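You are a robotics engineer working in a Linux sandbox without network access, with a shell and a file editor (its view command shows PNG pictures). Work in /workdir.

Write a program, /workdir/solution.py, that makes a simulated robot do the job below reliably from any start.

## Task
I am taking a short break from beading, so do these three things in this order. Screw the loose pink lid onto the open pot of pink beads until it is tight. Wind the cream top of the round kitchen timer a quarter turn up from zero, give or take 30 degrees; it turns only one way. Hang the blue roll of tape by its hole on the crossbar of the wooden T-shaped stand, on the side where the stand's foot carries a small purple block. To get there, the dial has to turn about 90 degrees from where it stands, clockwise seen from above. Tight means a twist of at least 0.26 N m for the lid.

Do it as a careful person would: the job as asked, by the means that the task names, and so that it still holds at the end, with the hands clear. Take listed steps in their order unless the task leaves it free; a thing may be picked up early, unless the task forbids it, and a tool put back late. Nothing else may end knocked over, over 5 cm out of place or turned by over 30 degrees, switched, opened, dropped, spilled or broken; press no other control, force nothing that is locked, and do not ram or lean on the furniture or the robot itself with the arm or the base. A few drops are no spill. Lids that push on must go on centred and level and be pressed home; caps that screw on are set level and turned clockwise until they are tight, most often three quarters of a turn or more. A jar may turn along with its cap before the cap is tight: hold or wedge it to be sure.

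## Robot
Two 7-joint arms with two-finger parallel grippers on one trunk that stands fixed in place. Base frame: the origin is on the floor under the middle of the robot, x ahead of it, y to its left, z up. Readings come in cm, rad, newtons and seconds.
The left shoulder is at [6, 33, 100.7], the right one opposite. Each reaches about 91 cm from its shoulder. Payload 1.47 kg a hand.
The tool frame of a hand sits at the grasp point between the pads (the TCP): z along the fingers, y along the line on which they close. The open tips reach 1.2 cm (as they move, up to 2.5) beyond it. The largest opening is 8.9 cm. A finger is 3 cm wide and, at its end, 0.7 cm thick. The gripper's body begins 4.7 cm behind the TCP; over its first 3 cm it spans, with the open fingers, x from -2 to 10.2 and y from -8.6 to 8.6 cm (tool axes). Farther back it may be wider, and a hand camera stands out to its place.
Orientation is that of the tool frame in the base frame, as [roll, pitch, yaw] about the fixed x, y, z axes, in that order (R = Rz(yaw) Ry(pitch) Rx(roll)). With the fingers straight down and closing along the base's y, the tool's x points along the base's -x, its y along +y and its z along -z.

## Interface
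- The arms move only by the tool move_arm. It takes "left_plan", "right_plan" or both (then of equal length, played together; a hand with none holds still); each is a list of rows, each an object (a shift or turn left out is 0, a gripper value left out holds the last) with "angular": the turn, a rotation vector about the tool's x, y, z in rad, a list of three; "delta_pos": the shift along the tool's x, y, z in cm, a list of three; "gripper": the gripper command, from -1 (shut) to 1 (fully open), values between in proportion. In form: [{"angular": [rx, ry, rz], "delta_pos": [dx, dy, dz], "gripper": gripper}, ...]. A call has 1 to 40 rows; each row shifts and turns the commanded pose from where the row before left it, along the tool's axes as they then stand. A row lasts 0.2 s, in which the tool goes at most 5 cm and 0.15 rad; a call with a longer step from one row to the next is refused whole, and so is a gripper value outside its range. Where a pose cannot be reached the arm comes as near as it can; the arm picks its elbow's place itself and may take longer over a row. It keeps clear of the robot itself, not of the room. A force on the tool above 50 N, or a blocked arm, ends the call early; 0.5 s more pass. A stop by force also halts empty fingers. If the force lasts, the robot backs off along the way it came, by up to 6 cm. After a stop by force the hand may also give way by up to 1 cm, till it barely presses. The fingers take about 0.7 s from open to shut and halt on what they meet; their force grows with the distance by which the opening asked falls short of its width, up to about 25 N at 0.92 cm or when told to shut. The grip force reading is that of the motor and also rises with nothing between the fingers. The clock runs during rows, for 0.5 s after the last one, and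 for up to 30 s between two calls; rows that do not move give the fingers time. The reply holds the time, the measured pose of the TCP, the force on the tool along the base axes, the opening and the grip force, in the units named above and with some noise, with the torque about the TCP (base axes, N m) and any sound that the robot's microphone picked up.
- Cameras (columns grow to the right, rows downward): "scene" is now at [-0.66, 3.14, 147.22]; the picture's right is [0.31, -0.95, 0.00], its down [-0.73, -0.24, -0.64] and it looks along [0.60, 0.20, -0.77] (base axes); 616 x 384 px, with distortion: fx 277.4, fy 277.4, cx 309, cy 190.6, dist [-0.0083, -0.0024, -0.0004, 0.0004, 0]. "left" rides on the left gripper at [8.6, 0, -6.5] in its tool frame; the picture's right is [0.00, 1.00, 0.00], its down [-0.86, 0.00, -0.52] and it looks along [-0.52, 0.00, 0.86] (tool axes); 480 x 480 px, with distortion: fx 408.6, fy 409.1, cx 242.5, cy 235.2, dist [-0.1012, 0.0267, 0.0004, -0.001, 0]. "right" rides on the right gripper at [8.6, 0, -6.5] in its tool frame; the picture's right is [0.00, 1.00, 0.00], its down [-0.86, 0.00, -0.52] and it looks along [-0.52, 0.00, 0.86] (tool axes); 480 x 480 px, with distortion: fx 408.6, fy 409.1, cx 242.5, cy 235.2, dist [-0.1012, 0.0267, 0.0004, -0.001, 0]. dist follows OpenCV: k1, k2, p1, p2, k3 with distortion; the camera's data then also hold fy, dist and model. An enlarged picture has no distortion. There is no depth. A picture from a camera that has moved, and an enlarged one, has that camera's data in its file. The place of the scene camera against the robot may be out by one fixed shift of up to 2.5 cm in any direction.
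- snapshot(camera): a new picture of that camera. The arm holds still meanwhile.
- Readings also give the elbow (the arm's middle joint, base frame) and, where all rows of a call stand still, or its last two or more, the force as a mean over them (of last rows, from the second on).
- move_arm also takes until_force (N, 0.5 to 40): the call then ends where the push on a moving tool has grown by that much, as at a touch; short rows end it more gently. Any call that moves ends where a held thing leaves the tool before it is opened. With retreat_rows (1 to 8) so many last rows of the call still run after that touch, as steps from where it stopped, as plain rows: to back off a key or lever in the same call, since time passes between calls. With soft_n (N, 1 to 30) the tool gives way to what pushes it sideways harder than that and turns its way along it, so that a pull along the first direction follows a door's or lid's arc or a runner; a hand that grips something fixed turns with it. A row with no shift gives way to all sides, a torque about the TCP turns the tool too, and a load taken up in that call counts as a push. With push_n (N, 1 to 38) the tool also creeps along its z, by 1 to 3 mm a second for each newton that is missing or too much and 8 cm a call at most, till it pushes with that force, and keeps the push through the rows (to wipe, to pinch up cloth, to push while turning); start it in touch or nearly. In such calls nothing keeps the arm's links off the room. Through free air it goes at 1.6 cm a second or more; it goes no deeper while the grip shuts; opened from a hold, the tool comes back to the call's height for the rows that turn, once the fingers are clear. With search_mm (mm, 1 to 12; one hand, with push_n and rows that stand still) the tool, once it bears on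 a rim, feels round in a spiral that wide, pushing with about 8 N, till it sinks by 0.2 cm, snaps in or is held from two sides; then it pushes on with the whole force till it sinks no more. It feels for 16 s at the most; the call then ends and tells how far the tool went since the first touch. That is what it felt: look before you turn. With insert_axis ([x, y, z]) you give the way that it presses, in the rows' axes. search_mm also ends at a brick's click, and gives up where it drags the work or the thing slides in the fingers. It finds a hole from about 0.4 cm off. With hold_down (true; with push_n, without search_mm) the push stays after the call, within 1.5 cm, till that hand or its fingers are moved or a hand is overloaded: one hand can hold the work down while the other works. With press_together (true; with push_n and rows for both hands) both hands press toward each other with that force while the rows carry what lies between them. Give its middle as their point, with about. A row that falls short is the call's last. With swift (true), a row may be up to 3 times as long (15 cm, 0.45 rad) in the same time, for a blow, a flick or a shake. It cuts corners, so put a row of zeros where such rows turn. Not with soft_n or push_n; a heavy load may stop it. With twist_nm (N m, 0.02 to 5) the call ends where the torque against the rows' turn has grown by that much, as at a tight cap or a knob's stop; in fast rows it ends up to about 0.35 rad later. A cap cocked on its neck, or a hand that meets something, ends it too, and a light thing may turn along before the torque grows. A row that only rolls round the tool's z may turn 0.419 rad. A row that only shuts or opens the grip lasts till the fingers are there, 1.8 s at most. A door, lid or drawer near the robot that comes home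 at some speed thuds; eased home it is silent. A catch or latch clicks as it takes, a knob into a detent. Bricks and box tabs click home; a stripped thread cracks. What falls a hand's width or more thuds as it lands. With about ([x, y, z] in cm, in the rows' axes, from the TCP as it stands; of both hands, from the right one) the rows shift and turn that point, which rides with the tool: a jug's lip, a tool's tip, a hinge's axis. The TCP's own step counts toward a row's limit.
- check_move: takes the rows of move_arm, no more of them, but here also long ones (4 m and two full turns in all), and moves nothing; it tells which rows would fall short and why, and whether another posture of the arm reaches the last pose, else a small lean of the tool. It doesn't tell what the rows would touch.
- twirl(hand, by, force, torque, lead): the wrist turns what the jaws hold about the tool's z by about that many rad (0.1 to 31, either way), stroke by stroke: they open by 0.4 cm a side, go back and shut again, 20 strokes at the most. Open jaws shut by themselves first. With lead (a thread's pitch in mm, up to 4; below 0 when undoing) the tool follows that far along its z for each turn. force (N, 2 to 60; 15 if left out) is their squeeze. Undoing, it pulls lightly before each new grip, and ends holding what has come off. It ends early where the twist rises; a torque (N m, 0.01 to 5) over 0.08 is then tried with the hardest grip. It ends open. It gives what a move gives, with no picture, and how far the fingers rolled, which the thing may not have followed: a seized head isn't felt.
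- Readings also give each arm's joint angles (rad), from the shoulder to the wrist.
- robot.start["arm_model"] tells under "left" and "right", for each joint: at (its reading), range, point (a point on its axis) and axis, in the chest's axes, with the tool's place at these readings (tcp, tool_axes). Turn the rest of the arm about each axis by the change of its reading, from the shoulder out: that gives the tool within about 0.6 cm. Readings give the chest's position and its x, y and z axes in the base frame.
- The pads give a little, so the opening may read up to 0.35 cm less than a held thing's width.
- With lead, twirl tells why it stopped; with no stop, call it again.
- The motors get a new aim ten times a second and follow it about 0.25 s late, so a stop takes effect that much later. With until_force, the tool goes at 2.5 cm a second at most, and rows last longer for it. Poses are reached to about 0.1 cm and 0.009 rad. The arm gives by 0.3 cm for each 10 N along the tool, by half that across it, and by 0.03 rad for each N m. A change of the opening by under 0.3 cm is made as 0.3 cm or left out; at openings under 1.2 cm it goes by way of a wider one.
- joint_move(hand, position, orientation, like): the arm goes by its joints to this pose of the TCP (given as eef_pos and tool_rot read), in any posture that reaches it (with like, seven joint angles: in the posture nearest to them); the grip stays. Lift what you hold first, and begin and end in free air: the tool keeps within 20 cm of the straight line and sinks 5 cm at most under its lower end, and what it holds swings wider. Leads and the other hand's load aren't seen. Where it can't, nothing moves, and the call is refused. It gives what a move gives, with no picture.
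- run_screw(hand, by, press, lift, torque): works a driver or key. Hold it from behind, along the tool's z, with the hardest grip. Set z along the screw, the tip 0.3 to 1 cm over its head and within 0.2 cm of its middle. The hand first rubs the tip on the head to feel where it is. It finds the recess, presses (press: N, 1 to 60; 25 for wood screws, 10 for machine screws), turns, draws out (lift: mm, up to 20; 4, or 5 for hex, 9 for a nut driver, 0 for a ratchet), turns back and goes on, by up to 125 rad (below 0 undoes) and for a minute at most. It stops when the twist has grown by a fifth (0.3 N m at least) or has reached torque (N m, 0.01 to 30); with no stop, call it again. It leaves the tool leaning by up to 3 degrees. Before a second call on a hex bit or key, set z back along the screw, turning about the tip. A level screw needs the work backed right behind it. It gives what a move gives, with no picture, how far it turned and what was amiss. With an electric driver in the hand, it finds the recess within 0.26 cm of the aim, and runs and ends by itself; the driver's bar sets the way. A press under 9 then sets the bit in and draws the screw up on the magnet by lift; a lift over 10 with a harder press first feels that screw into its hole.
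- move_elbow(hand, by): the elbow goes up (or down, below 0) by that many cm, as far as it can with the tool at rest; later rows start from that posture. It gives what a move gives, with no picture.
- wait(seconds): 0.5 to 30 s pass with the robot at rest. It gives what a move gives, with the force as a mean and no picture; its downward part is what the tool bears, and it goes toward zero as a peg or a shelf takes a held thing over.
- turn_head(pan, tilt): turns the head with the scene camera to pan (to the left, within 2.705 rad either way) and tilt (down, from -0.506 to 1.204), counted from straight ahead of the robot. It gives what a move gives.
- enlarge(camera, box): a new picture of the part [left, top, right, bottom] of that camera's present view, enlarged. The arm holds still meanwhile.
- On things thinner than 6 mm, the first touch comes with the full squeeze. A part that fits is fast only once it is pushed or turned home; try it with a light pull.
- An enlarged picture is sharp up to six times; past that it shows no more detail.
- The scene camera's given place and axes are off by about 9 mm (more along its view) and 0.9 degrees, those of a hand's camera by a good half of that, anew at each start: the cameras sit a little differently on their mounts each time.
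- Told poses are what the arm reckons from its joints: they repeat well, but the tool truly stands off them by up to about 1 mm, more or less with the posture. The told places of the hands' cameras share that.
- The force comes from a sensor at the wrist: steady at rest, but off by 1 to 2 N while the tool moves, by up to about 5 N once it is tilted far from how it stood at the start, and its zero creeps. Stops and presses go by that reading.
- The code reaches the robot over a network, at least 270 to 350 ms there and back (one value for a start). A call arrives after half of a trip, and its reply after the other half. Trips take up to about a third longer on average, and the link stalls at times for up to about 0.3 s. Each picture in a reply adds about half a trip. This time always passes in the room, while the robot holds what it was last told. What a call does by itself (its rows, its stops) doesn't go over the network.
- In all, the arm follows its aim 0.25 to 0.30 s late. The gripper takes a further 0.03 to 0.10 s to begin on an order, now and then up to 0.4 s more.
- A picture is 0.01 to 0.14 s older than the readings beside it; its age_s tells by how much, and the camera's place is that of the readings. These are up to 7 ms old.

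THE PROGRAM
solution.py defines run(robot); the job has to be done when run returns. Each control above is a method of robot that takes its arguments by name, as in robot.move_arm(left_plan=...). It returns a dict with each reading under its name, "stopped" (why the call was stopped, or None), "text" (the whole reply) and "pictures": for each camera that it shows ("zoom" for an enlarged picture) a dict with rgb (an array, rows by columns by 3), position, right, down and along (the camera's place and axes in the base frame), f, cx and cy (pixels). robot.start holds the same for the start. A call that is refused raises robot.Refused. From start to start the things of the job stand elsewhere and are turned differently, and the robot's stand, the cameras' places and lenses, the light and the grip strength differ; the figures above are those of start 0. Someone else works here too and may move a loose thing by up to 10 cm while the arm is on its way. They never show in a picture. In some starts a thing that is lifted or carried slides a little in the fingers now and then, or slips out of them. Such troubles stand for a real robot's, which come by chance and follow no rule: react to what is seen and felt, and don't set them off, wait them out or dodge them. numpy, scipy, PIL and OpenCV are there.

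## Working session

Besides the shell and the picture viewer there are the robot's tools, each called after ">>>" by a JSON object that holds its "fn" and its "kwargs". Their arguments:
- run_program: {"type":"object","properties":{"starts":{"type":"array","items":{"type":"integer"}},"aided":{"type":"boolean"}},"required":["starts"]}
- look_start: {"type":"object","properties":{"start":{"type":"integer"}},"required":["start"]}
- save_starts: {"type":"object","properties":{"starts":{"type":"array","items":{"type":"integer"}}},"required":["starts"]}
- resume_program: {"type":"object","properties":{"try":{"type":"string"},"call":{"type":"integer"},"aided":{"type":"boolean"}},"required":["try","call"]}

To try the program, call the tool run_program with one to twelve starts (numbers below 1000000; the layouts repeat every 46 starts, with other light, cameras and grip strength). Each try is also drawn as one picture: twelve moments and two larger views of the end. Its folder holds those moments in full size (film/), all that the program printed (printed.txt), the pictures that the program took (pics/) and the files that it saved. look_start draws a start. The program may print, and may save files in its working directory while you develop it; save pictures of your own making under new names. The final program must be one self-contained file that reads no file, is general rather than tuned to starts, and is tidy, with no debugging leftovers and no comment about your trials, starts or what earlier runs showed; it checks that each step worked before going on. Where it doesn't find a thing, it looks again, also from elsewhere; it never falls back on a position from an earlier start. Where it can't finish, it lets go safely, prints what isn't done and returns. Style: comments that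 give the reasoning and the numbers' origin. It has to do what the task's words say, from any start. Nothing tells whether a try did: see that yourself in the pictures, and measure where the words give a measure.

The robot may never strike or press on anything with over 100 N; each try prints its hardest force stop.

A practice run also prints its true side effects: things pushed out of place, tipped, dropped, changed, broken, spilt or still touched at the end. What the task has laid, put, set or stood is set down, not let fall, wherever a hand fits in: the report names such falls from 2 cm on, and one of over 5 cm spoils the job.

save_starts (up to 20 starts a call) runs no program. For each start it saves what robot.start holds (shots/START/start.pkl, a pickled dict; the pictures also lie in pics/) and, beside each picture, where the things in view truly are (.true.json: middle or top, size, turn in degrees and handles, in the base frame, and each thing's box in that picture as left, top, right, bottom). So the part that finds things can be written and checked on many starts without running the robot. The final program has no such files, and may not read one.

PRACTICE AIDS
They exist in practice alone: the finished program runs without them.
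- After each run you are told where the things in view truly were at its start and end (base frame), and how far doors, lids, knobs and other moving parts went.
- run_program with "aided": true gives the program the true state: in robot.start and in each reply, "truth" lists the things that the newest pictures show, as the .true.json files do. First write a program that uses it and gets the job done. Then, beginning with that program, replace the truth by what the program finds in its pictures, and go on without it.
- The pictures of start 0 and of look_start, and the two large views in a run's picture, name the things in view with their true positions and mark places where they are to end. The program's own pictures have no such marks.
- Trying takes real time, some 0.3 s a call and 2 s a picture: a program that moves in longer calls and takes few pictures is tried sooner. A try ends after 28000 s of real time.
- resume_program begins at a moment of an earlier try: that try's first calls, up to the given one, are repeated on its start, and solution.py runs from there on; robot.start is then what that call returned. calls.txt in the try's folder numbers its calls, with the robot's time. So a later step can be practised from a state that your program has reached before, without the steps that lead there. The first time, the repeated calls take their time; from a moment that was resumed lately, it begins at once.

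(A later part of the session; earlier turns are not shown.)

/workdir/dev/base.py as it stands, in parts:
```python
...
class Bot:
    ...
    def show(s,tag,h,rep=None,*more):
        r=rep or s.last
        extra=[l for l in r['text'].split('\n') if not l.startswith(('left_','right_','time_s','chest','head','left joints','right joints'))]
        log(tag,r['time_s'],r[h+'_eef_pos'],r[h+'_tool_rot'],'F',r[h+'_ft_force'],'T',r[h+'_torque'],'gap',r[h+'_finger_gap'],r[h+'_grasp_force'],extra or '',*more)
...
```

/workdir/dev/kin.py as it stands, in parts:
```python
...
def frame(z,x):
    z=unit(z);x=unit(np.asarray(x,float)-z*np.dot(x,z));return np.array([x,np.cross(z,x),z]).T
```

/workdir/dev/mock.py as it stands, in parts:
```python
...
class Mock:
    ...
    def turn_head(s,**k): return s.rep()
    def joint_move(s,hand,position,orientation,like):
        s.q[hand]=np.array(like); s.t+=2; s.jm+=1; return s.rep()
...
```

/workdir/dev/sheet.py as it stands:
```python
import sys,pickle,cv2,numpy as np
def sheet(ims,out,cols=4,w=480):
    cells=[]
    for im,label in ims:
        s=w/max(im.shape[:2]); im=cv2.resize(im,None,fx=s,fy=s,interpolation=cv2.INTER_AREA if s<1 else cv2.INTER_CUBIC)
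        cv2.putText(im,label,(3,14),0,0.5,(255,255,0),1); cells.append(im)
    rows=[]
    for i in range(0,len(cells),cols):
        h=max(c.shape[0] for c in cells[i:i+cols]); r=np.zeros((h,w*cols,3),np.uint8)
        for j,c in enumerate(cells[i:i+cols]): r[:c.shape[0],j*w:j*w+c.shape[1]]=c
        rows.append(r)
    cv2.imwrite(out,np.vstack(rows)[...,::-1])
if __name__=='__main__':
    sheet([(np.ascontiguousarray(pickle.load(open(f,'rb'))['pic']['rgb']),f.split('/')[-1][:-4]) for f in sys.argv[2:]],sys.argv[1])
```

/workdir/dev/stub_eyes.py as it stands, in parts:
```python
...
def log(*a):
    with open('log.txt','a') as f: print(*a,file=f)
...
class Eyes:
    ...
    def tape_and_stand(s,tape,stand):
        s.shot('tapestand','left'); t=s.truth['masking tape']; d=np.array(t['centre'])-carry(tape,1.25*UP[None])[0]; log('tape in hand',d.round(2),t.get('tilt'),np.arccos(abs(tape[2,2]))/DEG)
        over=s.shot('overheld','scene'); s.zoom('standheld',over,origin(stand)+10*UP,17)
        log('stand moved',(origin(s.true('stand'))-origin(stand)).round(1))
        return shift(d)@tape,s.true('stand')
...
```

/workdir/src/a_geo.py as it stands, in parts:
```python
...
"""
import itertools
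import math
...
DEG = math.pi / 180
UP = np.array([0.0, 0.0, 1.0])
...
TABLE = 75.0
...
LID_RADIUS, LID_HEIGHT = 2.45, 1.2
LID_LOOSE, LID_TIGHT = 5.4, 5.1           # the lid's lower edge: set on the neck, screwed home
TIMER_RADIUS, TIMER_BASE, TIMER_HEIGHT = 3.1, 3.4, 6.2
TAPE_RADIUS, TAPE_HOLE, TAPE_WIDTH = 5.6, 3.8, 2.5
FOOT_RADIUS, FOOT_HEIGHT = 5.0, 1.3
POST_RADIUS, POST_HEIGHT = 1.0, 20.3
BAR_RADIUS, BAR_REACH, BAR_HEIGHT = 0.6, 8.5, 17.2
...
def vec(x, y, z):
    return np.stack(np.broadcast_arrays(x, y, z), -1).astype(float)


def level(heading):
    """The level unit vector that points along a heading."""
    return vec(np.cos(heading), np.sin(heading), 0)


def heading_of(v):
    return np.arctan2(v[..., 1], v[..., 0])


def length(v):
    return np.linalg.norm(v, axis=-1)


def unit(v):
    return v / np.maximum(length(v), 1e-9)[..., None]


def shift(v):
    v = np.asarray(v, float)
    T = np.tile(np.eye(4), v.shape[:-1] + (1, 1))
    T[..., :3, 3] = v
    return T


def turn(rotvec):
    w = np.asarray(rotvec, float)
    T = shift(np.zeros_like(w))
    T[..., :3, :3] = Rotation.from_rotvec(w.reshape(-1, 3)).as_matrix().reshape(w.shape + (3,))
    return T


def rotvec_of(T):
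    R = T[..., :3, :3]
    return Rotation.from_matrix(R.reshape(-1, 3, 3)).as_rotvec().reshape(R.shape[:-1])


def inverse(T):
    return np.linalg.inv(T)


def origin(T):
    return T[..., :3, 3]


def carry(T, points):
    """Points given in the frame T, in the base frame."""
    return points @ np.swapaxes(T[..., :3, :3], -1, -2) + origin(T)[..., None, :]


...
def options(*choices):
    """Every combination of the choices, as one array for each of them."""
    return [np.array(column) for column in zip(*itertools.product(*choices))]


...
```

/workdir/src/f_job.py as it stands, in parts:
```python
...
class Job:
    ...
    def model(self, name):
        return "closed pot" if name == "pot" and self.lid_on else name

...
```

View /tmp/s.png

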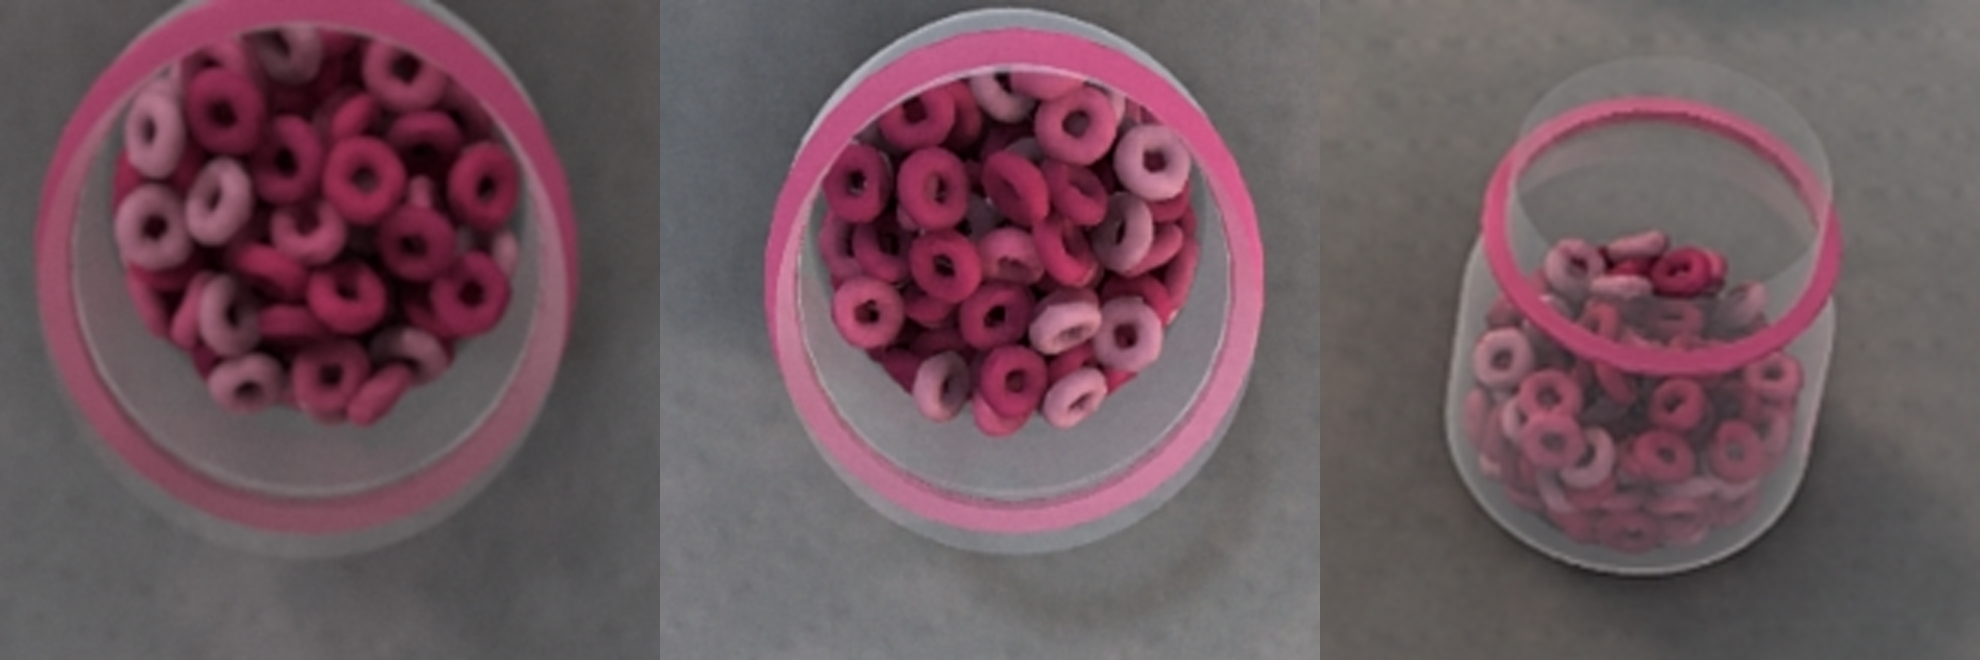

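```bash
cd /workdir && cat > src/c_vision.py <<'EOF'

# --------------------------------------------------------------------------- seeing
# Each thing is modelled as a few cylinders of one colour.  It is found where that colour
# drops all along the model's outline, and measured by fitting the outline to those drops.

@dataclass
class Cylinder:
    radius: float
    low: float
    high: float
    edge: str = "outside"     # or the "bore" that one looks through, or the "mouth" of a hole
    lying: bool = False       # along the thing's x axis at the bar's height, not along its z


RING = Cylinder(2.47, 4.75, 5.05)         # the pink collar round the pot's neck
MODELS = {
    "lid": ("pink", [Cylinder(LID_RADIUS, 0, LID_HEIGHT)]),
    "pot": ("pink", [RING, Cylinder(2.2, RING.low, RING.high, "bore")]),
    "closed pot": ("pink", [Cylinder(LID_RADIUS, RING.low, LID_TIGHT + LID_HEIGHT + 0.1)]),
    "beads": ("pink", [Cylinder(2.2, 0.3, 2.4)]),
    "timer": ("cream", [Cylinder(3.05, TIMER_BASE, 5.55)]),    # 5.55 is where its dome begins
    "tape": ("blue", [Cylinder(TAPE_RADIUS, 0, TAPE_WIDTH), Cylinder(4.1, 0, TAPE_WIDTH, "mouth")]),
    "stand": ("wood", [Cylinder(FOOT_RADIUS, 0, FOOT_HEIGHT), Cylinder(POST_RADIUS, 5, 19.5),
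                       Cylinder(BAR_RADIUS, -BAR_REACH, BAR_REACH, lying=True)]),
}
MODELS["foot"] = ("wood", MODELS["stand"][1][:2])

# Hue and its spread in degrees, and the least saturation that the things show.
TINTS = {"pink": (333, 26, 0.35), "blue": (222, 28, 0.4), "wood": (35, 22, 0.3),
         "purple": (300, 22, 0.35)}


def outline(name, eye, count):
    """Points round the model's cylinders as seen from eye, in the thing's frame: where each
    lies, the way the edge runs, the way out of the colour, and whether it is on the outline."""
    parts = []
    for part in MODELS[name][1]:
        T = shift(BAR_HEIGHT * UP) @ turn(vec(0, math.pi / 2, 0)) if part.lying else np.eye(4)
        c = carry(inverse(T), eye[:, None])
        spread = np.arccos(np.minimum(part.radius / length(c[..., :2]), 1))
        around = np.linspace(-math.pi, math.pi, round(count * part.radius / 2.5), endpoint=False)
        radial, sees_side = level(heading_of(c) + around), np.abs(around) < spread
        pieces = []
        for z, up in ((part.low, -1), (part.high, 1)):
            sees_cap = (c[..., 2] - z) * up > 0
            shown = {"outside": sees_cap ^ sees_side, "bore": sees_cap == sees_side,
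                     "mouth": sees_cap}[part.edge]
            out = radial + up * UP if part.edge == "outside" else -radial
            pieces.append((part.radius * radial + z * UP, np.cross(UP, radial), out, shown))
        if part.edge == "outside":
            rows = round(count * (part.high - part.low) / 25)
            z = part.low + (np.arange(rows) + 0.5) / max(rows, 1) * (part.high - part.low)
            for side in (1, -1):
                radial = level(heading_of(c) + side * spread)
                pieces.append((part.radius * radial + z[:, None] * UP, UP, radial, spread > 0))
        for point, along, out, shown in pieces:
            parts.append((carry(T, point), *(np.broadcast_to(v, point.shape) @ T[:3, :3].T
                                             for v in (along, out)),
                          np.broadcast_to(shown, point.shape[:-1])))
    return [np.concatenate(column, 1) for column in zip(*parts)]


def nudge(amounts):
    return shift(amounts[:3]) @ turn(amounts[3:6])


class View:
    """A picture with its camera.  mount corrects the camera's told pose, in its own frame."""

    def __init__(self, picture, mount):
        self.told = shift(picture["position"])
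        self.told[:3, :3] = np.array([picture[axis] for axis in ("right", "down", "along")]).T
        self.pose = self.told @ mount
        self.focal = np.array([picture["f"], picture.get("fy", picture["f"])])
        self.centre = np.array([picture["cx"], picture["cy"]])
        self.dist = picture.get("dist", np.zeros(5))
        self.size = np.array(picture["rgb"].shape[1::-1])

        # Most of any picture is grey table, which shows the camera's colour cast.
        rgb = cv2.GaussianBlur(picture["rgb"].astype(np.float32), (0, 0), 0.7)
        some = rgb[::4, ::4].reshape(-1, 3)
        some = some[(np.ptp(some, axis=1) < 0.25 * some.max(1)) & (some.min(1) > 40)]
        if len(some) > 500:
            rgb /= np.median(some / some[:, 1:2], 0)
        self.rgb = rgb
        self.hue, saturation, value = cv2.split(cv2.cvtColor(rgb, cv2.COLOR_RGB2HSV))
        self.saturation = saturation * value / (value + 12)      # dark pixels are mostly grain
        self.tints = {}

    def tint(self, colour):
        """How strongly each pixel shows a colour: about 1 more on the thing than beside it."""
        if colour not in self.tints:
            if colour == "cream":       # too pale to tell by its hue, but brighter than the table
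                pale = np.clip((0.42 - self.saturation) / 0.15, 0, 1)
                light = np.log(self.rgb[..., :2].mean(-1) + 10)
                usual = np.median(light)
                self.tints[colour] = (np.minimum(light, usual) + pale * np.maximum(light - usual, 0)) / 0.3
            else:
                hue, spread, least = TINTS[colour]
                off = ((self.hue - hue + 180) % 360 - 180) / spread
                self.tints[colour] = self.saturation / least * np.maximum(1 - off ** 4, 0)
        return self.tints[colour]

    def project(self, points, pose=None):
        """The pixels at which points appear, and the pixels per cm there."""
        pose = self.pose if pose is None else pose
        local = (points - origin(pose)) @ pose[:3, :3]
        depth = np.maximum(local[..., 2], 0.1)
        x, y = np.clip(local[..., 0] / depth, -2, 2), np.clip(local[..., 1] / depth, -2, 2)
        k1, k2, p1, p2, _ = self.dist
        r2 = x * x + y * y
        scale = 1 + k1 * r2 + k2 * r2 * r2 + 2 * (p1 * y + p2 * x)
        bent = np.stack([x * scale + p2 * r2, y * scale + p1 * r2], -1)
        return bent * self.focal + self.centre, self.focal[0] / depth

    def shows(self, pixels):
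        return ((pixels > 2) & (pixels < self.size - 3)).all(-1)

    @staticmethod
    def sample(image, pixels):
        return ndimage.map_coordinates(image, [pixels[..., 1], pixels[..., 0]], order=1,
                                       mode="nearest")

    def trace(self, name, frames, count):
        """The model's outline for each of frames: its points in the thing's frame, their pixels,
        outward normals and pixels per cm, and which of them count."""
        eye = carry(inverse(frames), origin(self.pose)[None])[:, 0]
        points, along, out, shown = outline(name, eye, count)
        pixels, scale = self.project(carry(frames, points))
        along, out = (self.project(carry(frames, points + 0.02 * v))[0] - pixels
                      for v in (along, out))
        normals = unit(along[..., ::-1] * (1, -1))
        normals *= np.sign((normals * out).sum(-1, keepdims=True))
        return points, pixels, normals, scale, shown

    def scores(self, name, frames, margin):
        """For each of frames, the mean drop of the colour from margin cm inside the outline to
        as far outside.  Parts beyond the picture count as none."""
        tint, scores = self.tint(MODELS[name][0]), []
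        for first in range(0, len(frames), 2000):
            _, pixels, normals, scale, shown = self.trace(name, frames[first:first + 2000], 14)
            step = normals * np.maximum(margin * scale, 1.0)[..., None]
            drop = np.clip(self.sample(tint, pixels - step) - self.sample(tint, pixels + step), -1, 1)
            scores.append((drop * (shown & self.shows(pixels))).sum(-1) / shown.sum(-1))
        return np.concatenate(scores)

    def edges(self, name, frame, reach):
        """Look for the colour's steepest drop within reach cm of each point of the outline.
        Gives the points that have one, their normals, the drops' pixels, and the number of
        points in the picture."""
        points, pixels, normals, scale, shown = (a[0] for a in self.trace(name, frame[None], 60))
        keep = shown & self.shows(pixels)
        points, pixels, normals, scale = points[keep], pixels[keep], normals[keep], scale[keep]
        offsets = np.maximum(reach * scale, 2.0)[:, None] * np.linspace(-1, 1, 41)
        tint = self.tint(MODELS[name][0])
        inner, outer = (self.sample(tint, pixels[:, None] + (offsets + side)[..., None]
                                    * normals[:, None]) for side in (-1.5, 1.5))
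        drop, rows = inner - outer, np.arange(len(points))
        best = np.argmax(drop * (1 - 0.3 * np.linspace(-1, 1, 41) ** 2), 1)
        # The middle of the drop, weighted by its part above half of its height.
        near = np.abs(offsets - offsets[rows, best, None]) < 2.5
        weight = np.maximum(drop - 0.5 * drop[rows, best, None], 0) * near + 1e-9
        offset = (weight * offsets).sum(1) / weight.sum(1)
        found = (drop[rows, best] > 0.22) & (best > 0) & (best < 40)
        return points[found], normals[found], (pixels + offset[:, None] * normals)[found], len(points)


@dataclass
class Fit:
    frame: np.ndarray
    mount: np.ndarray      # what the camera's pose needs besides the correction it has
    share: float           # of the outline in the picture that lies on an edge
    points: int


FIXED, ON_TABLE = (0,) * 6, (5, 5, 0, 0, 0, 0)


def fit(views, name, frame, freedom, mount_freedom=FIXED, reaches=(0.8, 0.4, 0.2, 0.15)):
    """Fit a model to views of it.  The freedoms tell by about how much the thing and the
    camera may be off, as shifts and turns in their own frames."""
    spread = np.r_[freedom, mount_freedom]
    free = spread > 0
    amounts = np.zeros(12)

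    def misses(x):
        amounts[free] = x * spread[free]
        placed, mount = frame @ nudge(amounts[:6]), nudge(amounts[6:])
        off = []
        for view, (points, normals, pixels, _) in zip(views, edges):
            seen, scale = view.project(carry(placed, points), view.pose @ mount)
            # An edge is good to half a pixel, or to the 0.03 cm by which the models are off.
            off.append(((seen - pixels) * normals).sum(-1) / np.hypot(0.5, 0.03 * scale))
        return np.concatenate(off)

    def cost(x):
        # Stray edges count little, and neighbouring edges err alike, so ten count as one.
        off = misses(x)
        return np.r_[np.sign(off) * tolerance * np.sqrt(np.log1p((off / tolerance) ** 2) / 10), x]

    x = np.zeros(free.sum())
    for reach in reaches:
        placed, mount = frame @ nudge(amounts[:6]), nudge(amounts[6:])
        edges = [view.remounted(mount).edges(name, placed, reach) for view in views]
        tolerance = max(1.5, 8 * reach)
        x = optimize.least_squares(cost, x, max_nfev=15).x
        on_edge = int((np.abs(misses(x)) < 2.5).sum())
    return Fit(frame @ nudge(amounts[:6]), nudge(amounts[6:]),
               on_edge / max(sum(e[3] for e in edges), 1), on_edge)
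EOF
python3 - <<'EOF'
s=open('/workdir/src/c_vision.py').read()
s=s.replace('''    def tint(self, colour):''','''    def remounted(self, mount):
        other = copy.copy(self)
        other.pose = self.pose @ mount
        return other

    def tint(self, colour):''')
open('/workdir/src/c_vision.py','w').write(s)
s=open('/workdir/src/a_geo.py').read()
s=s.replace('import itertools','import copy\nimport itertools')
open('/workdir/src/a_geo.py','w').write(s)
EOF
cat > dev/vis.py <<'EOF'
import os; os.environ['OMP_NUM_THREADS']='1'
import pickle,glob,sys,time
sys.path.insert(0,'/workdir/dev')
for f in ('a_geo','b_arm','c_vision'): exec(open(f'/workdir/src/{f}.py').read())
from sheet import sheet
np.set_printoptions(precision=2,suppress=True,linewidth=150)
I=np.eye(4)
def load(f): return pickle.load(open(f,'rb'))
def true(T,name):
    if name in('stand','foot'):
        if "stand's bar" in T:
            b=T["stand's bar"]; a=b['yaw']*DEG; p=np.array(b['top'])-5*level(a)
            if 'bracelet stand' in T and abs(T['bracelet stand']['centre'][0]-p[0])<0.3: p=T['bracelet stand']['centre']
        else: b=T['bracelet stand']; a=b['yaw']*DEG; p=b['centre']
        return shift([p[0],p[1],TABLE])@turn([0,0,a])
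    k={'pot':'pink bead pot','beads':'pink bead pot','closed pot':'pink bead pot','lid':'lid','timer':'dial','tape':'masking tape'}[name]
    c=T[k]['centre']
    return shift([c[0],c[1],c[2]-0.6 if name=='lid' and c[2]>76 else TABLE])
def draw(v,name,frame,s=1,im=None):
    if im is None: im=cv2.resize(np.clip(v.rgb,0,255).astype(np.uint8),None,fx=s,fy=s,interpolation=cv2.INTER_CUBIC)
    _,px,n,sc,sh=(a[0] for a in v.trace(name,frame[None],60))
    for p in px[sh]: cv2.circle(im,tuple(np.round((p+0.5)*s-0.5).astype(int).tolist()),1,(0,255,0),-1)
    return im
EOF
cat > dev/v1.py <<'EOF'
exec(open('/workdir/dev/vis.py').read())
for run in sys.argv[1:]:
    for side,name in (('right','lid'),('left','tape')):
        ds=[load(f) for f in sorted(glob.glob(f'runs/{run}/d*_{side}_calib.pkl'))]
        if not ds: continue
        T=true(ds[0]['truth'],name); vs=[View(d['pic'],I) for d in ds]; t=time.time()
        r=fit(vs,name,T,ON_TABLE,(0.4,0.4,0.6,0.01,0.01,0.01),(1.2,0.6,0.3,0.2,0.15))
        print(run,name,origin(r.frame)-origin(T),origin(r.mount),rotvec_of(r.mount)/DEG,round(r.share,2),r.points,round(time.time()-t,1))
        for f in sorted(glob.glob(f'runs/{run}/d*_{side}_*.pkl')):
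            tag=f[:-4].split('_')[-1].replace('-',' ')
            if tag in('calib','tapestand'): continue
            d=load(f); v=View(d['pic'],r.mount)
            for n in (('lid','pot') if tag=='lidpot' else (tag,)):
                T=true(d['truth'],n)
                a=fit([v],n,T,(5,5,0,0,0,1 if n=='stand' else 0)); b=fit([v],n,T,(5,5,2,0,0,1 if n=='stand' else 0))
                print('    ',f.split('/')[-1],n,origin(a.frame)-origin(T),round(a.share,2),a.points,'  free z',origin(b.frame)-origin(T),round(b.share,2))
EOF
python3 dev/v1.py 018_start14 018_start7 016_start0 016_start13 018_start3
```

```text
018_start14 lid [0.04 0.16 0.  ] [0.23 0.33 1.08] [ 0.16 -0.3  -0.03] 0.93 242 0.2
     d07_right_lid.pkl lid [0.01 0.18 0.  ] 1.0 65   free z [0.08 0.14 0.15] 1.0
     d21_right_pot.pkl pot [0.05 0.12 0.  ] 0.56 58   free z [ 0.23  0.06 -0.42] 0.96
     d22_right_lid.pkl lid [-0.02  0.16  0.  ] 1.0 65   free z [-0.01  0.16  0.02] 1.0
     d23_right_lidpot.pkl lid [-0.13  0.16  0.  ] 0.55 36   free z [-0.31  0.09 -0.33] 0.94
     d23_right_lidpot.pkl pot [0.02 0.17 0.  ] 0.64 62   free z [-0.15  0.16 -0.4 ] 0.95
     d24_right_closed-pot.pkl closed pot [0.1  0.24 0.  ] 1.0 67   free z [0.09 0.23 0.03] 1.0
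     d26_right_closed-pot.pkl closed pot [-0.03  0.26  0.  ] 0.76 51   free z [0.17 0.   0.39] 0.99
     d27_right_closed-pot.pkl closed pot [-0.03  0.26  0.  ] 0.9 60   free z [0.03 0.12 0.15] 0.91
018_start14 tape [-0.15 -0.03  0.  ] [ 0.23 -0.46  1.01] [0.13 0.29 0.09] 1.0 963 0.2
     d12_left_tape.pkl tape [-0.15 -0.03  0.  ] 1.0 244   free z [-0.15 -0.03 -0.01] 1.0
     d25_left_closed-pot.pkl closed pot [-0.1   0.02  0.  ] 1.0 67   free z [-0.14  0.14  0.15] 1.0
     d31_left_timer.pkl timer [-0.12  0.    0.  ] 0.96 80   free z [-0.16 -0.01 -0.17] 0.95
     d36_left_stand.pkl stand [-0.17 -0.03  0.  ] 0.86 272   free z [-0.13 -0.03  0.07] 0.86
     d37_left_tape.pkl tape [-0.17 -0.02  0.  ] 1.0 244   free z [-0.17 -0.11 -0.1 ] 1.0
018_start7 lid [0.12 0.09 0.  ] [-0.13  0.81  0.12] [0.37 0.3  0.07] 0.96 249 0.2
     d07_right_lid.pkl lid [0.11 0.07 0.  ] 1.0 65   free z [0.11 0.08 0.02] 1.0
     d21_right_pot.pkl pot [ 0.26 -0.02  0.  ] 0.5 57   free z [ 0.28 -0.01 -0.43] 0.97
     d22_right_lid.pkl lid [0.16 0.06 0.  ] 1.0 65   free z [ 0.18  0.05 -0.05] 1.0
     d23_right_lidpot.pkl lid [0.24 0.1  0.  ] 0.54 35   free z [ 0.38  0.04 -0.24] 0.95
     d23_right_lidpot.pkl pot [ 0.26 -0.03  0.  ] 0.51 58   free z [ 0.28 -0.01 -0.44] 0.98
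     d24_right_lidpot.pkl lid [0.15 0.03 0.  ] 0.49 32   free z [ 0.31 -0.05 -0.29] 0.95
     d24_right_lidpot.pkl pot [ 0.26 -0.04  0.  ] 0.48 55   free z [ 0.28 -0.02 -0.46] 0.99
     d25_right_lidpot.pkl lid [0.22 0.13 0.  ] 0.51 33   free z [ 0.37  0.04 -0.3 ] 0.95
     d25_right_lidpot.pkl pot [ 0.25 -0.02  0.  ] 0.53 60   free z [ 0.28 -0.02 -0.43] 0.98
     d26_right_closed-pot.pkl closed pot [0.02 0.05 0.  ] 1.0 67   free z [0.07 0.06 0.11] 1.0
     d28_right_closed-pot.pkl closed pot [0.01 0.02 0.  ] 0.69 46   free z [0.32 0.09 0.43] 1.0
     d29_right_closed-pot.pkl closed pot [0.01 0.07 0.  ] 0.99 66   free z [0.23 0.04 0.23] 1.0
     d33_right_timer.pkl timer [0.09 0.05 0.  ] 0.88 73   free z [ 0.06 -0.06 -0.25] 1.0
018_start7 tape [-0.09  0.07  0.  ] [ 0.01 -0.09 -0.21] [-0.4   0.15 -0.09] 1.0 964 0.2
     d12_left_tape.pkl tape [-0.09  0.06  0.  ] 1.0 244   free z [-0.1   0.05 -0.03] 1.0
     d27_left_closed-pot.pkl closed pot [-0.11  0.04  0.  ] 1.0 67   free z [-0.22  0.07  0.14] 1.0
     d38_left_stand.pkl stand [-0.04  0.02  0.  ] 0.73 232   free z [-0.13  0.06 -0.36] 0.7
     d39_left_tape.pkl tape [-0.12  0.07  0.  ] 1.0 244   free z [-0.16  0.03 -0.06] 1.0
016_start0 lid [-0.14 -0.01  0.  ] [-0.17 -0.33 -0.33] [-0.03  0.38 -0.03] 0.97 252 0.2
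     d07_right_lid.pkl lid [-0.1  -0.04  0.  ] 1.0 65   free z [-0.09 -0.05 -0.02] 1.0
     d21_right_pot.pkl pot [-0.11 -0.    0.  ] 0.59 67   free z [ 0.1  -0.02 -0.43] 1.0
     d22_right_lid.pkl lid [-0.07 -0.04  0.  ] 1.0 65   free z [-0.05 -0.05 -0.04] 1.0
     d23_right_lidpot.pkl lid [-0.02 -0.05  0.  ] 0.74 48   free z [ 0.13 -0.12 -0.22] 0.95
     d23_right_lidpot.pkl pot [-0.12  0.01  0.  ] 0.61 69   free z [ 0.07 -0.09 -0.42] 1.0
     d24_right_closed-pot.pkl closed pot [-0.24 -0.03  0.  ] 1.0 67   free z [-0.13 -0.    0.23] 1.0
     d26_right_closed-pot.pkl closed pot [-0.23  0.12  0.  ] 0.72 48   free z [-0.05 -0.19  0.4 ] 1.0
     d27_right_closed-pot.pkl closed pot [-0.13  0.12  0.  ] 0.96 64   free z [-0.12 -0.03  0.12] 0.96
     d31_right_timer.pkl timer [-0.13  0.02  0.  ] 1.0 83   free z [-0.15 -0.03 -0.21] 1.0
016_start0 tape [ 0.05 -0.1   0.  ] [ 0.43 -0.    0.39] [-0.63  0.48 -0.15] 1.0 964 0.2
     d12_left_tape.pkl tape [ 0.08 -0.09  0.  ] 1.0 244   free z [ 0.06 -0.08  0.03] 1.0
     d25_left_closed-pot.pkl closed pot [ 0.03 -0.1   0.  ] 0.99 66   free z [0.02 0.07 0.2 ] 1.0
016_start13 lid [ 0.16 -0.    0.  ] [-0.44  0.22  0.08] [ 0.4  -0.13  0.01] 0.99 257 0.2
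     d07_right_lid.pkl lid [ 0.14 -0.    0.  ] 1.0 65   free z [0.1  0.03 0.09] 1.0
     d21_right_pot.pkl pot [0.11 0.   0.  ] 0.47 54   free z [ 0.22 -0.14 -0.44] 0.93
     d22_right_lid.pkl lid [ 0.18 -0.03  0.  ] 1.0 65   free z [ 0.19 -0.04 -0.04] 1.0
     d23_right_lidpot.pkl lid [0.24 0.01 0.  ] 0.6 39   free z [ 0.34 -0.12 -0.25] 0.95
     d23_right_lidpot.pkl pot [ 0.12 -0.03  0.  ] 0.52 59   free z [ 0.26 -0.12 -0.43] 0.94
     d24_right_closed-pot.pkl closed pot [0.07 0.03 0.  ] 0.99 66   free z [0.13 0.01 0.13] 0.99
     d25_right_closed-pot.pkl closed pot [0.21 0.02 0.  ] 0.96 64   free z [0.17 0.06 0.09] 0.94
     d26_right_closed-pot.pkl closed pot [0.21 0.04 0.  ] 0.97 65   free z [0.17 0.07 0.09] 0.97
     d28_right_closed-pot.pkl closed pot [0.01 0.14 0.  ] 0.79 53   free z [ 0.24 -0.08  0.3 ] 1.0
     d29_right_closed-pot.pkl closed pot [0.09 0.05 0.  ] 0.9 60   free z [ 0.13 -0.03  0.09] 0.93
     d30_right_closed-pot.pkl closed pot [0.16 0.09 0.  ] 0.96 64   free z [ 0.22  0.04 -0.13] 0.97
     d31_right_closed-pot.pkl closed pot [0.17 0.06 0.  ] 0.94 63   free z [ 0.23  0.01 -0.12] 0.96
     d35_right_timer.pkl timer [ 0.13 -0.02  0.  ] 1.0 73   free z [ 0.13 -0.03 -0.2 ] 1.0
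016_start13 tape [-0.04  0.05  0.  ] [ 0.28  0.2  -0.4 ] [ 0.24 -0.05 -0.09] 1.0 964 0.2
     d12_left_tape.pkl tape [-0.02  0.05  0.  ] 1.0 244   free z [-0.03  0.06  0.03] 1.0
     d27_left_closed-pot.pkl closed pot [-0.12  0.13  0.  ] 0.93 62   free z [-0.17  0.31  0.22] 1.0
018_start3 lid [0.03 0.09 0.  ] [-0.06  0.39 -1.39] [-0.55  0.27  0.01] 1.0 260 0.2
     d07_right_lid.pkl lid [0.01 0.03 0.  ] 1.0 65   free z [ 0.03  0.   -0.03] 1.0
     d21_right_pot.pkl pot [0.   0.12 0.  ] 0.6 68   free z [ 0.05 -0.01 -0.41] 0.96
     d22_right_lid.pkl lid [0.   0.08 0.  ] 1.0 65   free z [0.01 0.11 0.07] 1.0
     d23_right_lidpot.pkl lid [0.03 0.08 0.  ] 0.63 41   free z [ 0.02 -0.09 -0.24] 1.0
     d23_right_lidpot.pkl pot [0.03 0.03 0.  ] 0.5 57   free z [ 0.03 -0.01 -0.43] 0.97
     d24_right_closed-pot.pkl closed pot [0.05 0.1  0.  ] 1.0 67   free z [0.09 0.05 0.12] 0.97
     d25_right_closed-pot.pkl closed pot [0.   0.06 0.  ] 0.99 66   free z [0.   0.09 0.04] 0.99
     d26_right_closed-pot.pkl closed pot [ 0.41 -0.51  0.  ] 0.61 41   free z [ 0.41 -0.53 -0.02] 0.64
018_start3 tape [-0.1   0.01  0.  ] [-0.41 -0.3   0.48] [ 0.54 -0.12  0.17] 1.0 964 0.2
     d12_left_tape.pkl tape [-0.11  0.01  0.  ] 1.0 244   free z [-0.11  0.02  0.02] 1.0
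     d27_left_closed-pot.pkl closed pot [ 0.22 -0.73  0.  ] 0.58 39   free z [ 0.22 -0.72 -0.01] 0.58
```

```bash
cd /workdir && cat > dev/v2.py <<'EOF'
exec(open('/workdir/dev/vis.py').read())
runs='018_start14 018_start7 016_start0 016_start13 018_start3'.split()
D={}
for run in runs:
    for f in sorted(glob.glob(f'runs/{run}/d*_*.pkl')):
        _,cam,tag=f.split('/')[-1][:-4].split('_')
        if cam!='scene': d=load(f); D.setdefault((run,cam,tag),[]).append((View(d['pic'],I),d))
def resid(vs,name,r):
    out=[]
    for v in vs:
        v=v.remounted(r.mount); p,n,px,_=v.edges(name,r.frame,0.2); s,sc=v.project(carry(r.frame,p)); out.append(((s-px)*n).sum(-1)/sc)
    return np.concatenate(out)
rho=lambda e: np.log1p((e/0.03)**2).mean()
MF=(0.4,0.4,0.7,0.01,0.01,0.01); M={}
def lid(x,show=False):
    MODELS['lid']=('pink',[Cylinder(*x)]); c=0
    for run in runs:
        L=D[run,'right','calib']; vs=[v for v,_ in L]; T=true(L[0][1]['truth'],'lid')
        r=fit(vs,'lid',T,ON_TABLE,MF,(1.2,0.4,0.15)); M[run,'right']=r.mount; c+=rho(resid(vs,'lid',r)); off=origin(r.frame)-origin(T)
        v,d=D[run,'right','lidpot'][0]; v=v.remounted(r.mount); T=true(d['truth'],'lid')
        b=fit([v],'lid',T,(5,5,2,0,0,0),reaches=(0.5,0.15)); e=origin(b.frame)-origin(T)-off
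        c+=0.5*rho(resid([v],'lid',b))+0.1*((e/0.1)**2).sum()
        if show: print(run,origin(r.mount),e,resid(vs,'lid',r).std(),resid([v],'lid',b).std())
    return c
r=optimize.minimize(lid,[2.42,0.02,1.15],method='Nelder-Mead',options=dict(maxfev=50,initial_simplex=np.array([2.42,0.02,1.15])+np.r_[np.zeros((1,3)),np.diag([0.03,0.08,0.08])])); print('lid',r.x.round(3),r.fun); lid(r.x,True)
for run in runs:
    L=D[run,'left','calib']; M[run,'left']=fit([v for v,_ in L],'tape',true(L[0][1]['truth'],'tape'),ON_TABLE,MF,(1.2,0.4,0.15)).mount
def dims(name,tags,make,x0,step):
    def c(x):
        MODELS[name]=(MODELS[name][0],make(x)); tot=[]
        for (run,cam,tag),L in D.items():
            if tag in tags:
                v,d=L[0]; v=v.remounted(M[run,cam]); b=fit([v],name,true(d['truth'],name),(5,5,0,0,0,1 if name=='stand' else 0),reaches=(0.6,0.15)); tot.append(rho(resid([v],name,b)))
        return np.mean(tot)
    r=optimize.minimize(c,x0,method='Nelder-Mead',options=dict(maxfev=40*len(x0),initial_simplex=np.array(x0)+np.r_[np.zeros((1,len(x0))),np.diag(step)])); print(name,r.x.round(3),r.fun)
dims('pot',('pot','lidpot'),lambda x:[Cylinder(x[0],x[2],x[3]),Cylinder(x[1],x[2],x[3],'bore')],[2.45,2.2,4.4,4.7],[0.05,0.05,0.1,0.1])
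dims('timer',('timer',),lambda x:[Cylinder(*x)],[3.05,3.4,5.4],[0.05,0.2,0.2])
EOF
time python3 dev/v2.py
```

```text
lid [2.52 0.26 1.29] 3.0432958373233747
018_start14 [0.23 0.32 0.52] [-0.17 -0.02 -0.05] 0.02100660834017254 0.01961176830716725
018_start7 [-0.16  0.81 -0.47] [0.09 0.04 0.06] 0.014065079998150909 0.019306588745868224
016_start0 [-0.2  -0.35 -0.88] [ 0.1  -0.02  0.06] 0.017087904165795875 0.022240317724982712
016_start13 [-0.49  0.22 -0.47] [0.08 0.02 0.02] 0.016791886987332777 0.019307911388519464
018_start3 [-0.07  0.49 -1.79] [ 0.   -0.15 -0.08] 0.025034525534684254 0.025239858379448466
pot [2.55 2.23 4.55 4.76] 0.2530860558885192
timer [3.13 3.7  5.44] 0.5592705023012418
real	0m44.012s
user	0m43.165s
sys	0m0.680s
```

```bash
cd /workdir && python3 - <<'EOF'
s=open('src/c_vision.py').read()
a=s.index("        offsets = np.maximum(reach * scale, 2.0)"); b=s.index("@dataclass\nclass Fit")
s=s[:a]+'''        offsets = np.maximum(reach * scale, 2.0)[:, None] * np.linspace(-1, 1, 41)
        colour = MODELS[name][0]

        def across(image, offsets):
            return self.sample(image, pixels[:, None] + offsets[..., None] * normals[:, None])

        drop = across(self.tint(colour), offsets - 1.5) - across(self.tint(colour), offsets + 1.5)
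        rows, best = np.arange(len(points)), np.argmax(drop * np.hamming(81)[20:61], 1)
        found = (drop[rows, best] > 0.22) & (best > 0) & (best < 40)

        # The edge lies halfway down the drop, in a measure that blur mixes in proportion.
        offsets = offsets[rows, best, None] + np.linspace(-2.5, 2.5, 11)
        slope = across(self.rgb[..., 1] if colour == "cream" else self.chroma, offsets)
        part = (slope - slope[:, -1:]) / np.maximum(slope[:, :1] - slope[:, -1:], 1)
        offset = offsets[:, 0] + np.trapezoid(np.clip(part, 0, 1), dx=0.5)
        return points[found], normals[found], (pixels + offset[:, None] * normals)[found], len(rows)


'''+s[b:]
s=s.replace('''        self.saturation = saturation * value / (value + 12)      # dark pixels are mostly grain
''','''        self.chroma = saturation * value
        self.saturation = self.chroma / (value + 12)      # dark pixels are mostly grain
''')
open('src/c_vision.py','w').write(s)
EOF
time python3 dev/v2.py
```

```text
lid [2.48 0.23 1.26] 2.5607297689138053
018_start14 [0.22 0.31 0.7 ] [-0.16 -0.01 -0.1 ] 0.016599873230629836 0.025400757619474867
018_start7 [-0.16  0.79 -0.31] [0.06 0.05 0.05] 0.011966890463648223 0.023329279696481284
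016_start0 [-0.19 -0.36 -0.74] [ 0.06 -0.01  0.05] 0.01376736589586974 0.023434956765280165
016_start13 [-0.48  0.21 -0.33] [0.06 0.06 0.03] 0.012427102814531639 0.03012621221513093
018_start3 [-0.05  0.47 -1.64] [ 0.01 -0.09 -0.07] 0.01906147793230103 0.024588459001648123
pot [2.52 2.21 4.54 4.71] 0.19160896397056842
timer [3.14 3.46 5.16] 0.4211345174845086
real	0m37.206s
user	0m36.514s
sys	0m0.670s
```

```bash
cd /workdir && cat > dev/v3.py <<'EOF'
exec(open('/workdir/dev/vis.py').read())
ims=[]
for run in ('018_start14','018_start7'):
    L=[load(f) for f in sorted(glob.glob(f'runs/{run}/d*_left_calib.pkl'))]
    M=fit([View(d['pic'],I) for d in L],'tape',true(L[0]['truth'],'tape'),ON_TABLE,(0.4,0.4,0.7,0.01,0.01,0.01),(1.2,0.4,0.15)).mount
    d=load(glob.glob(f'runs/{run}/d*_left_stand.pkl')[0]); v=View(d['pic'],M); r=fit([v],'stand',true(d['truth'],'stand'),(5,5,0,0,0,1))
    ims.append((draw(v,'stand',r.frame,2),'%.2f'%r.share))
    d=load(glob.glob(f'runs/{run}/d02_scene_stand.pkl')[0]); v=View(d['pic'],I); T=true(d['truth'],'stand')
    x,y=options(np.arange(-5,5,0.5),np.arange(-5,5,0.5)); F=shift(vec(x,y,0))@T; s=v.scores('stand',F,0.5)
    r=fit([v],'stand',F[s.argmax()],(5,5,0,0,0,1)); print(s.max(),origin(r.frame)-origin(T),r.share)
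    ims.append((draw(v,'stand',r.frame,3)[100:1100,450:1450].copy(),'%.2f'%r.share))
sheet(ims,'/tmp/s.png',2,900)
EOF
python3 dev/v3.py
```

```text
0.8973738606770834 [-2.94 -0.44  0.  ] 0.5221518987341772
0.8714414469401042 [-0.49 -0.27  0.  ] 0.5854430379746836
```

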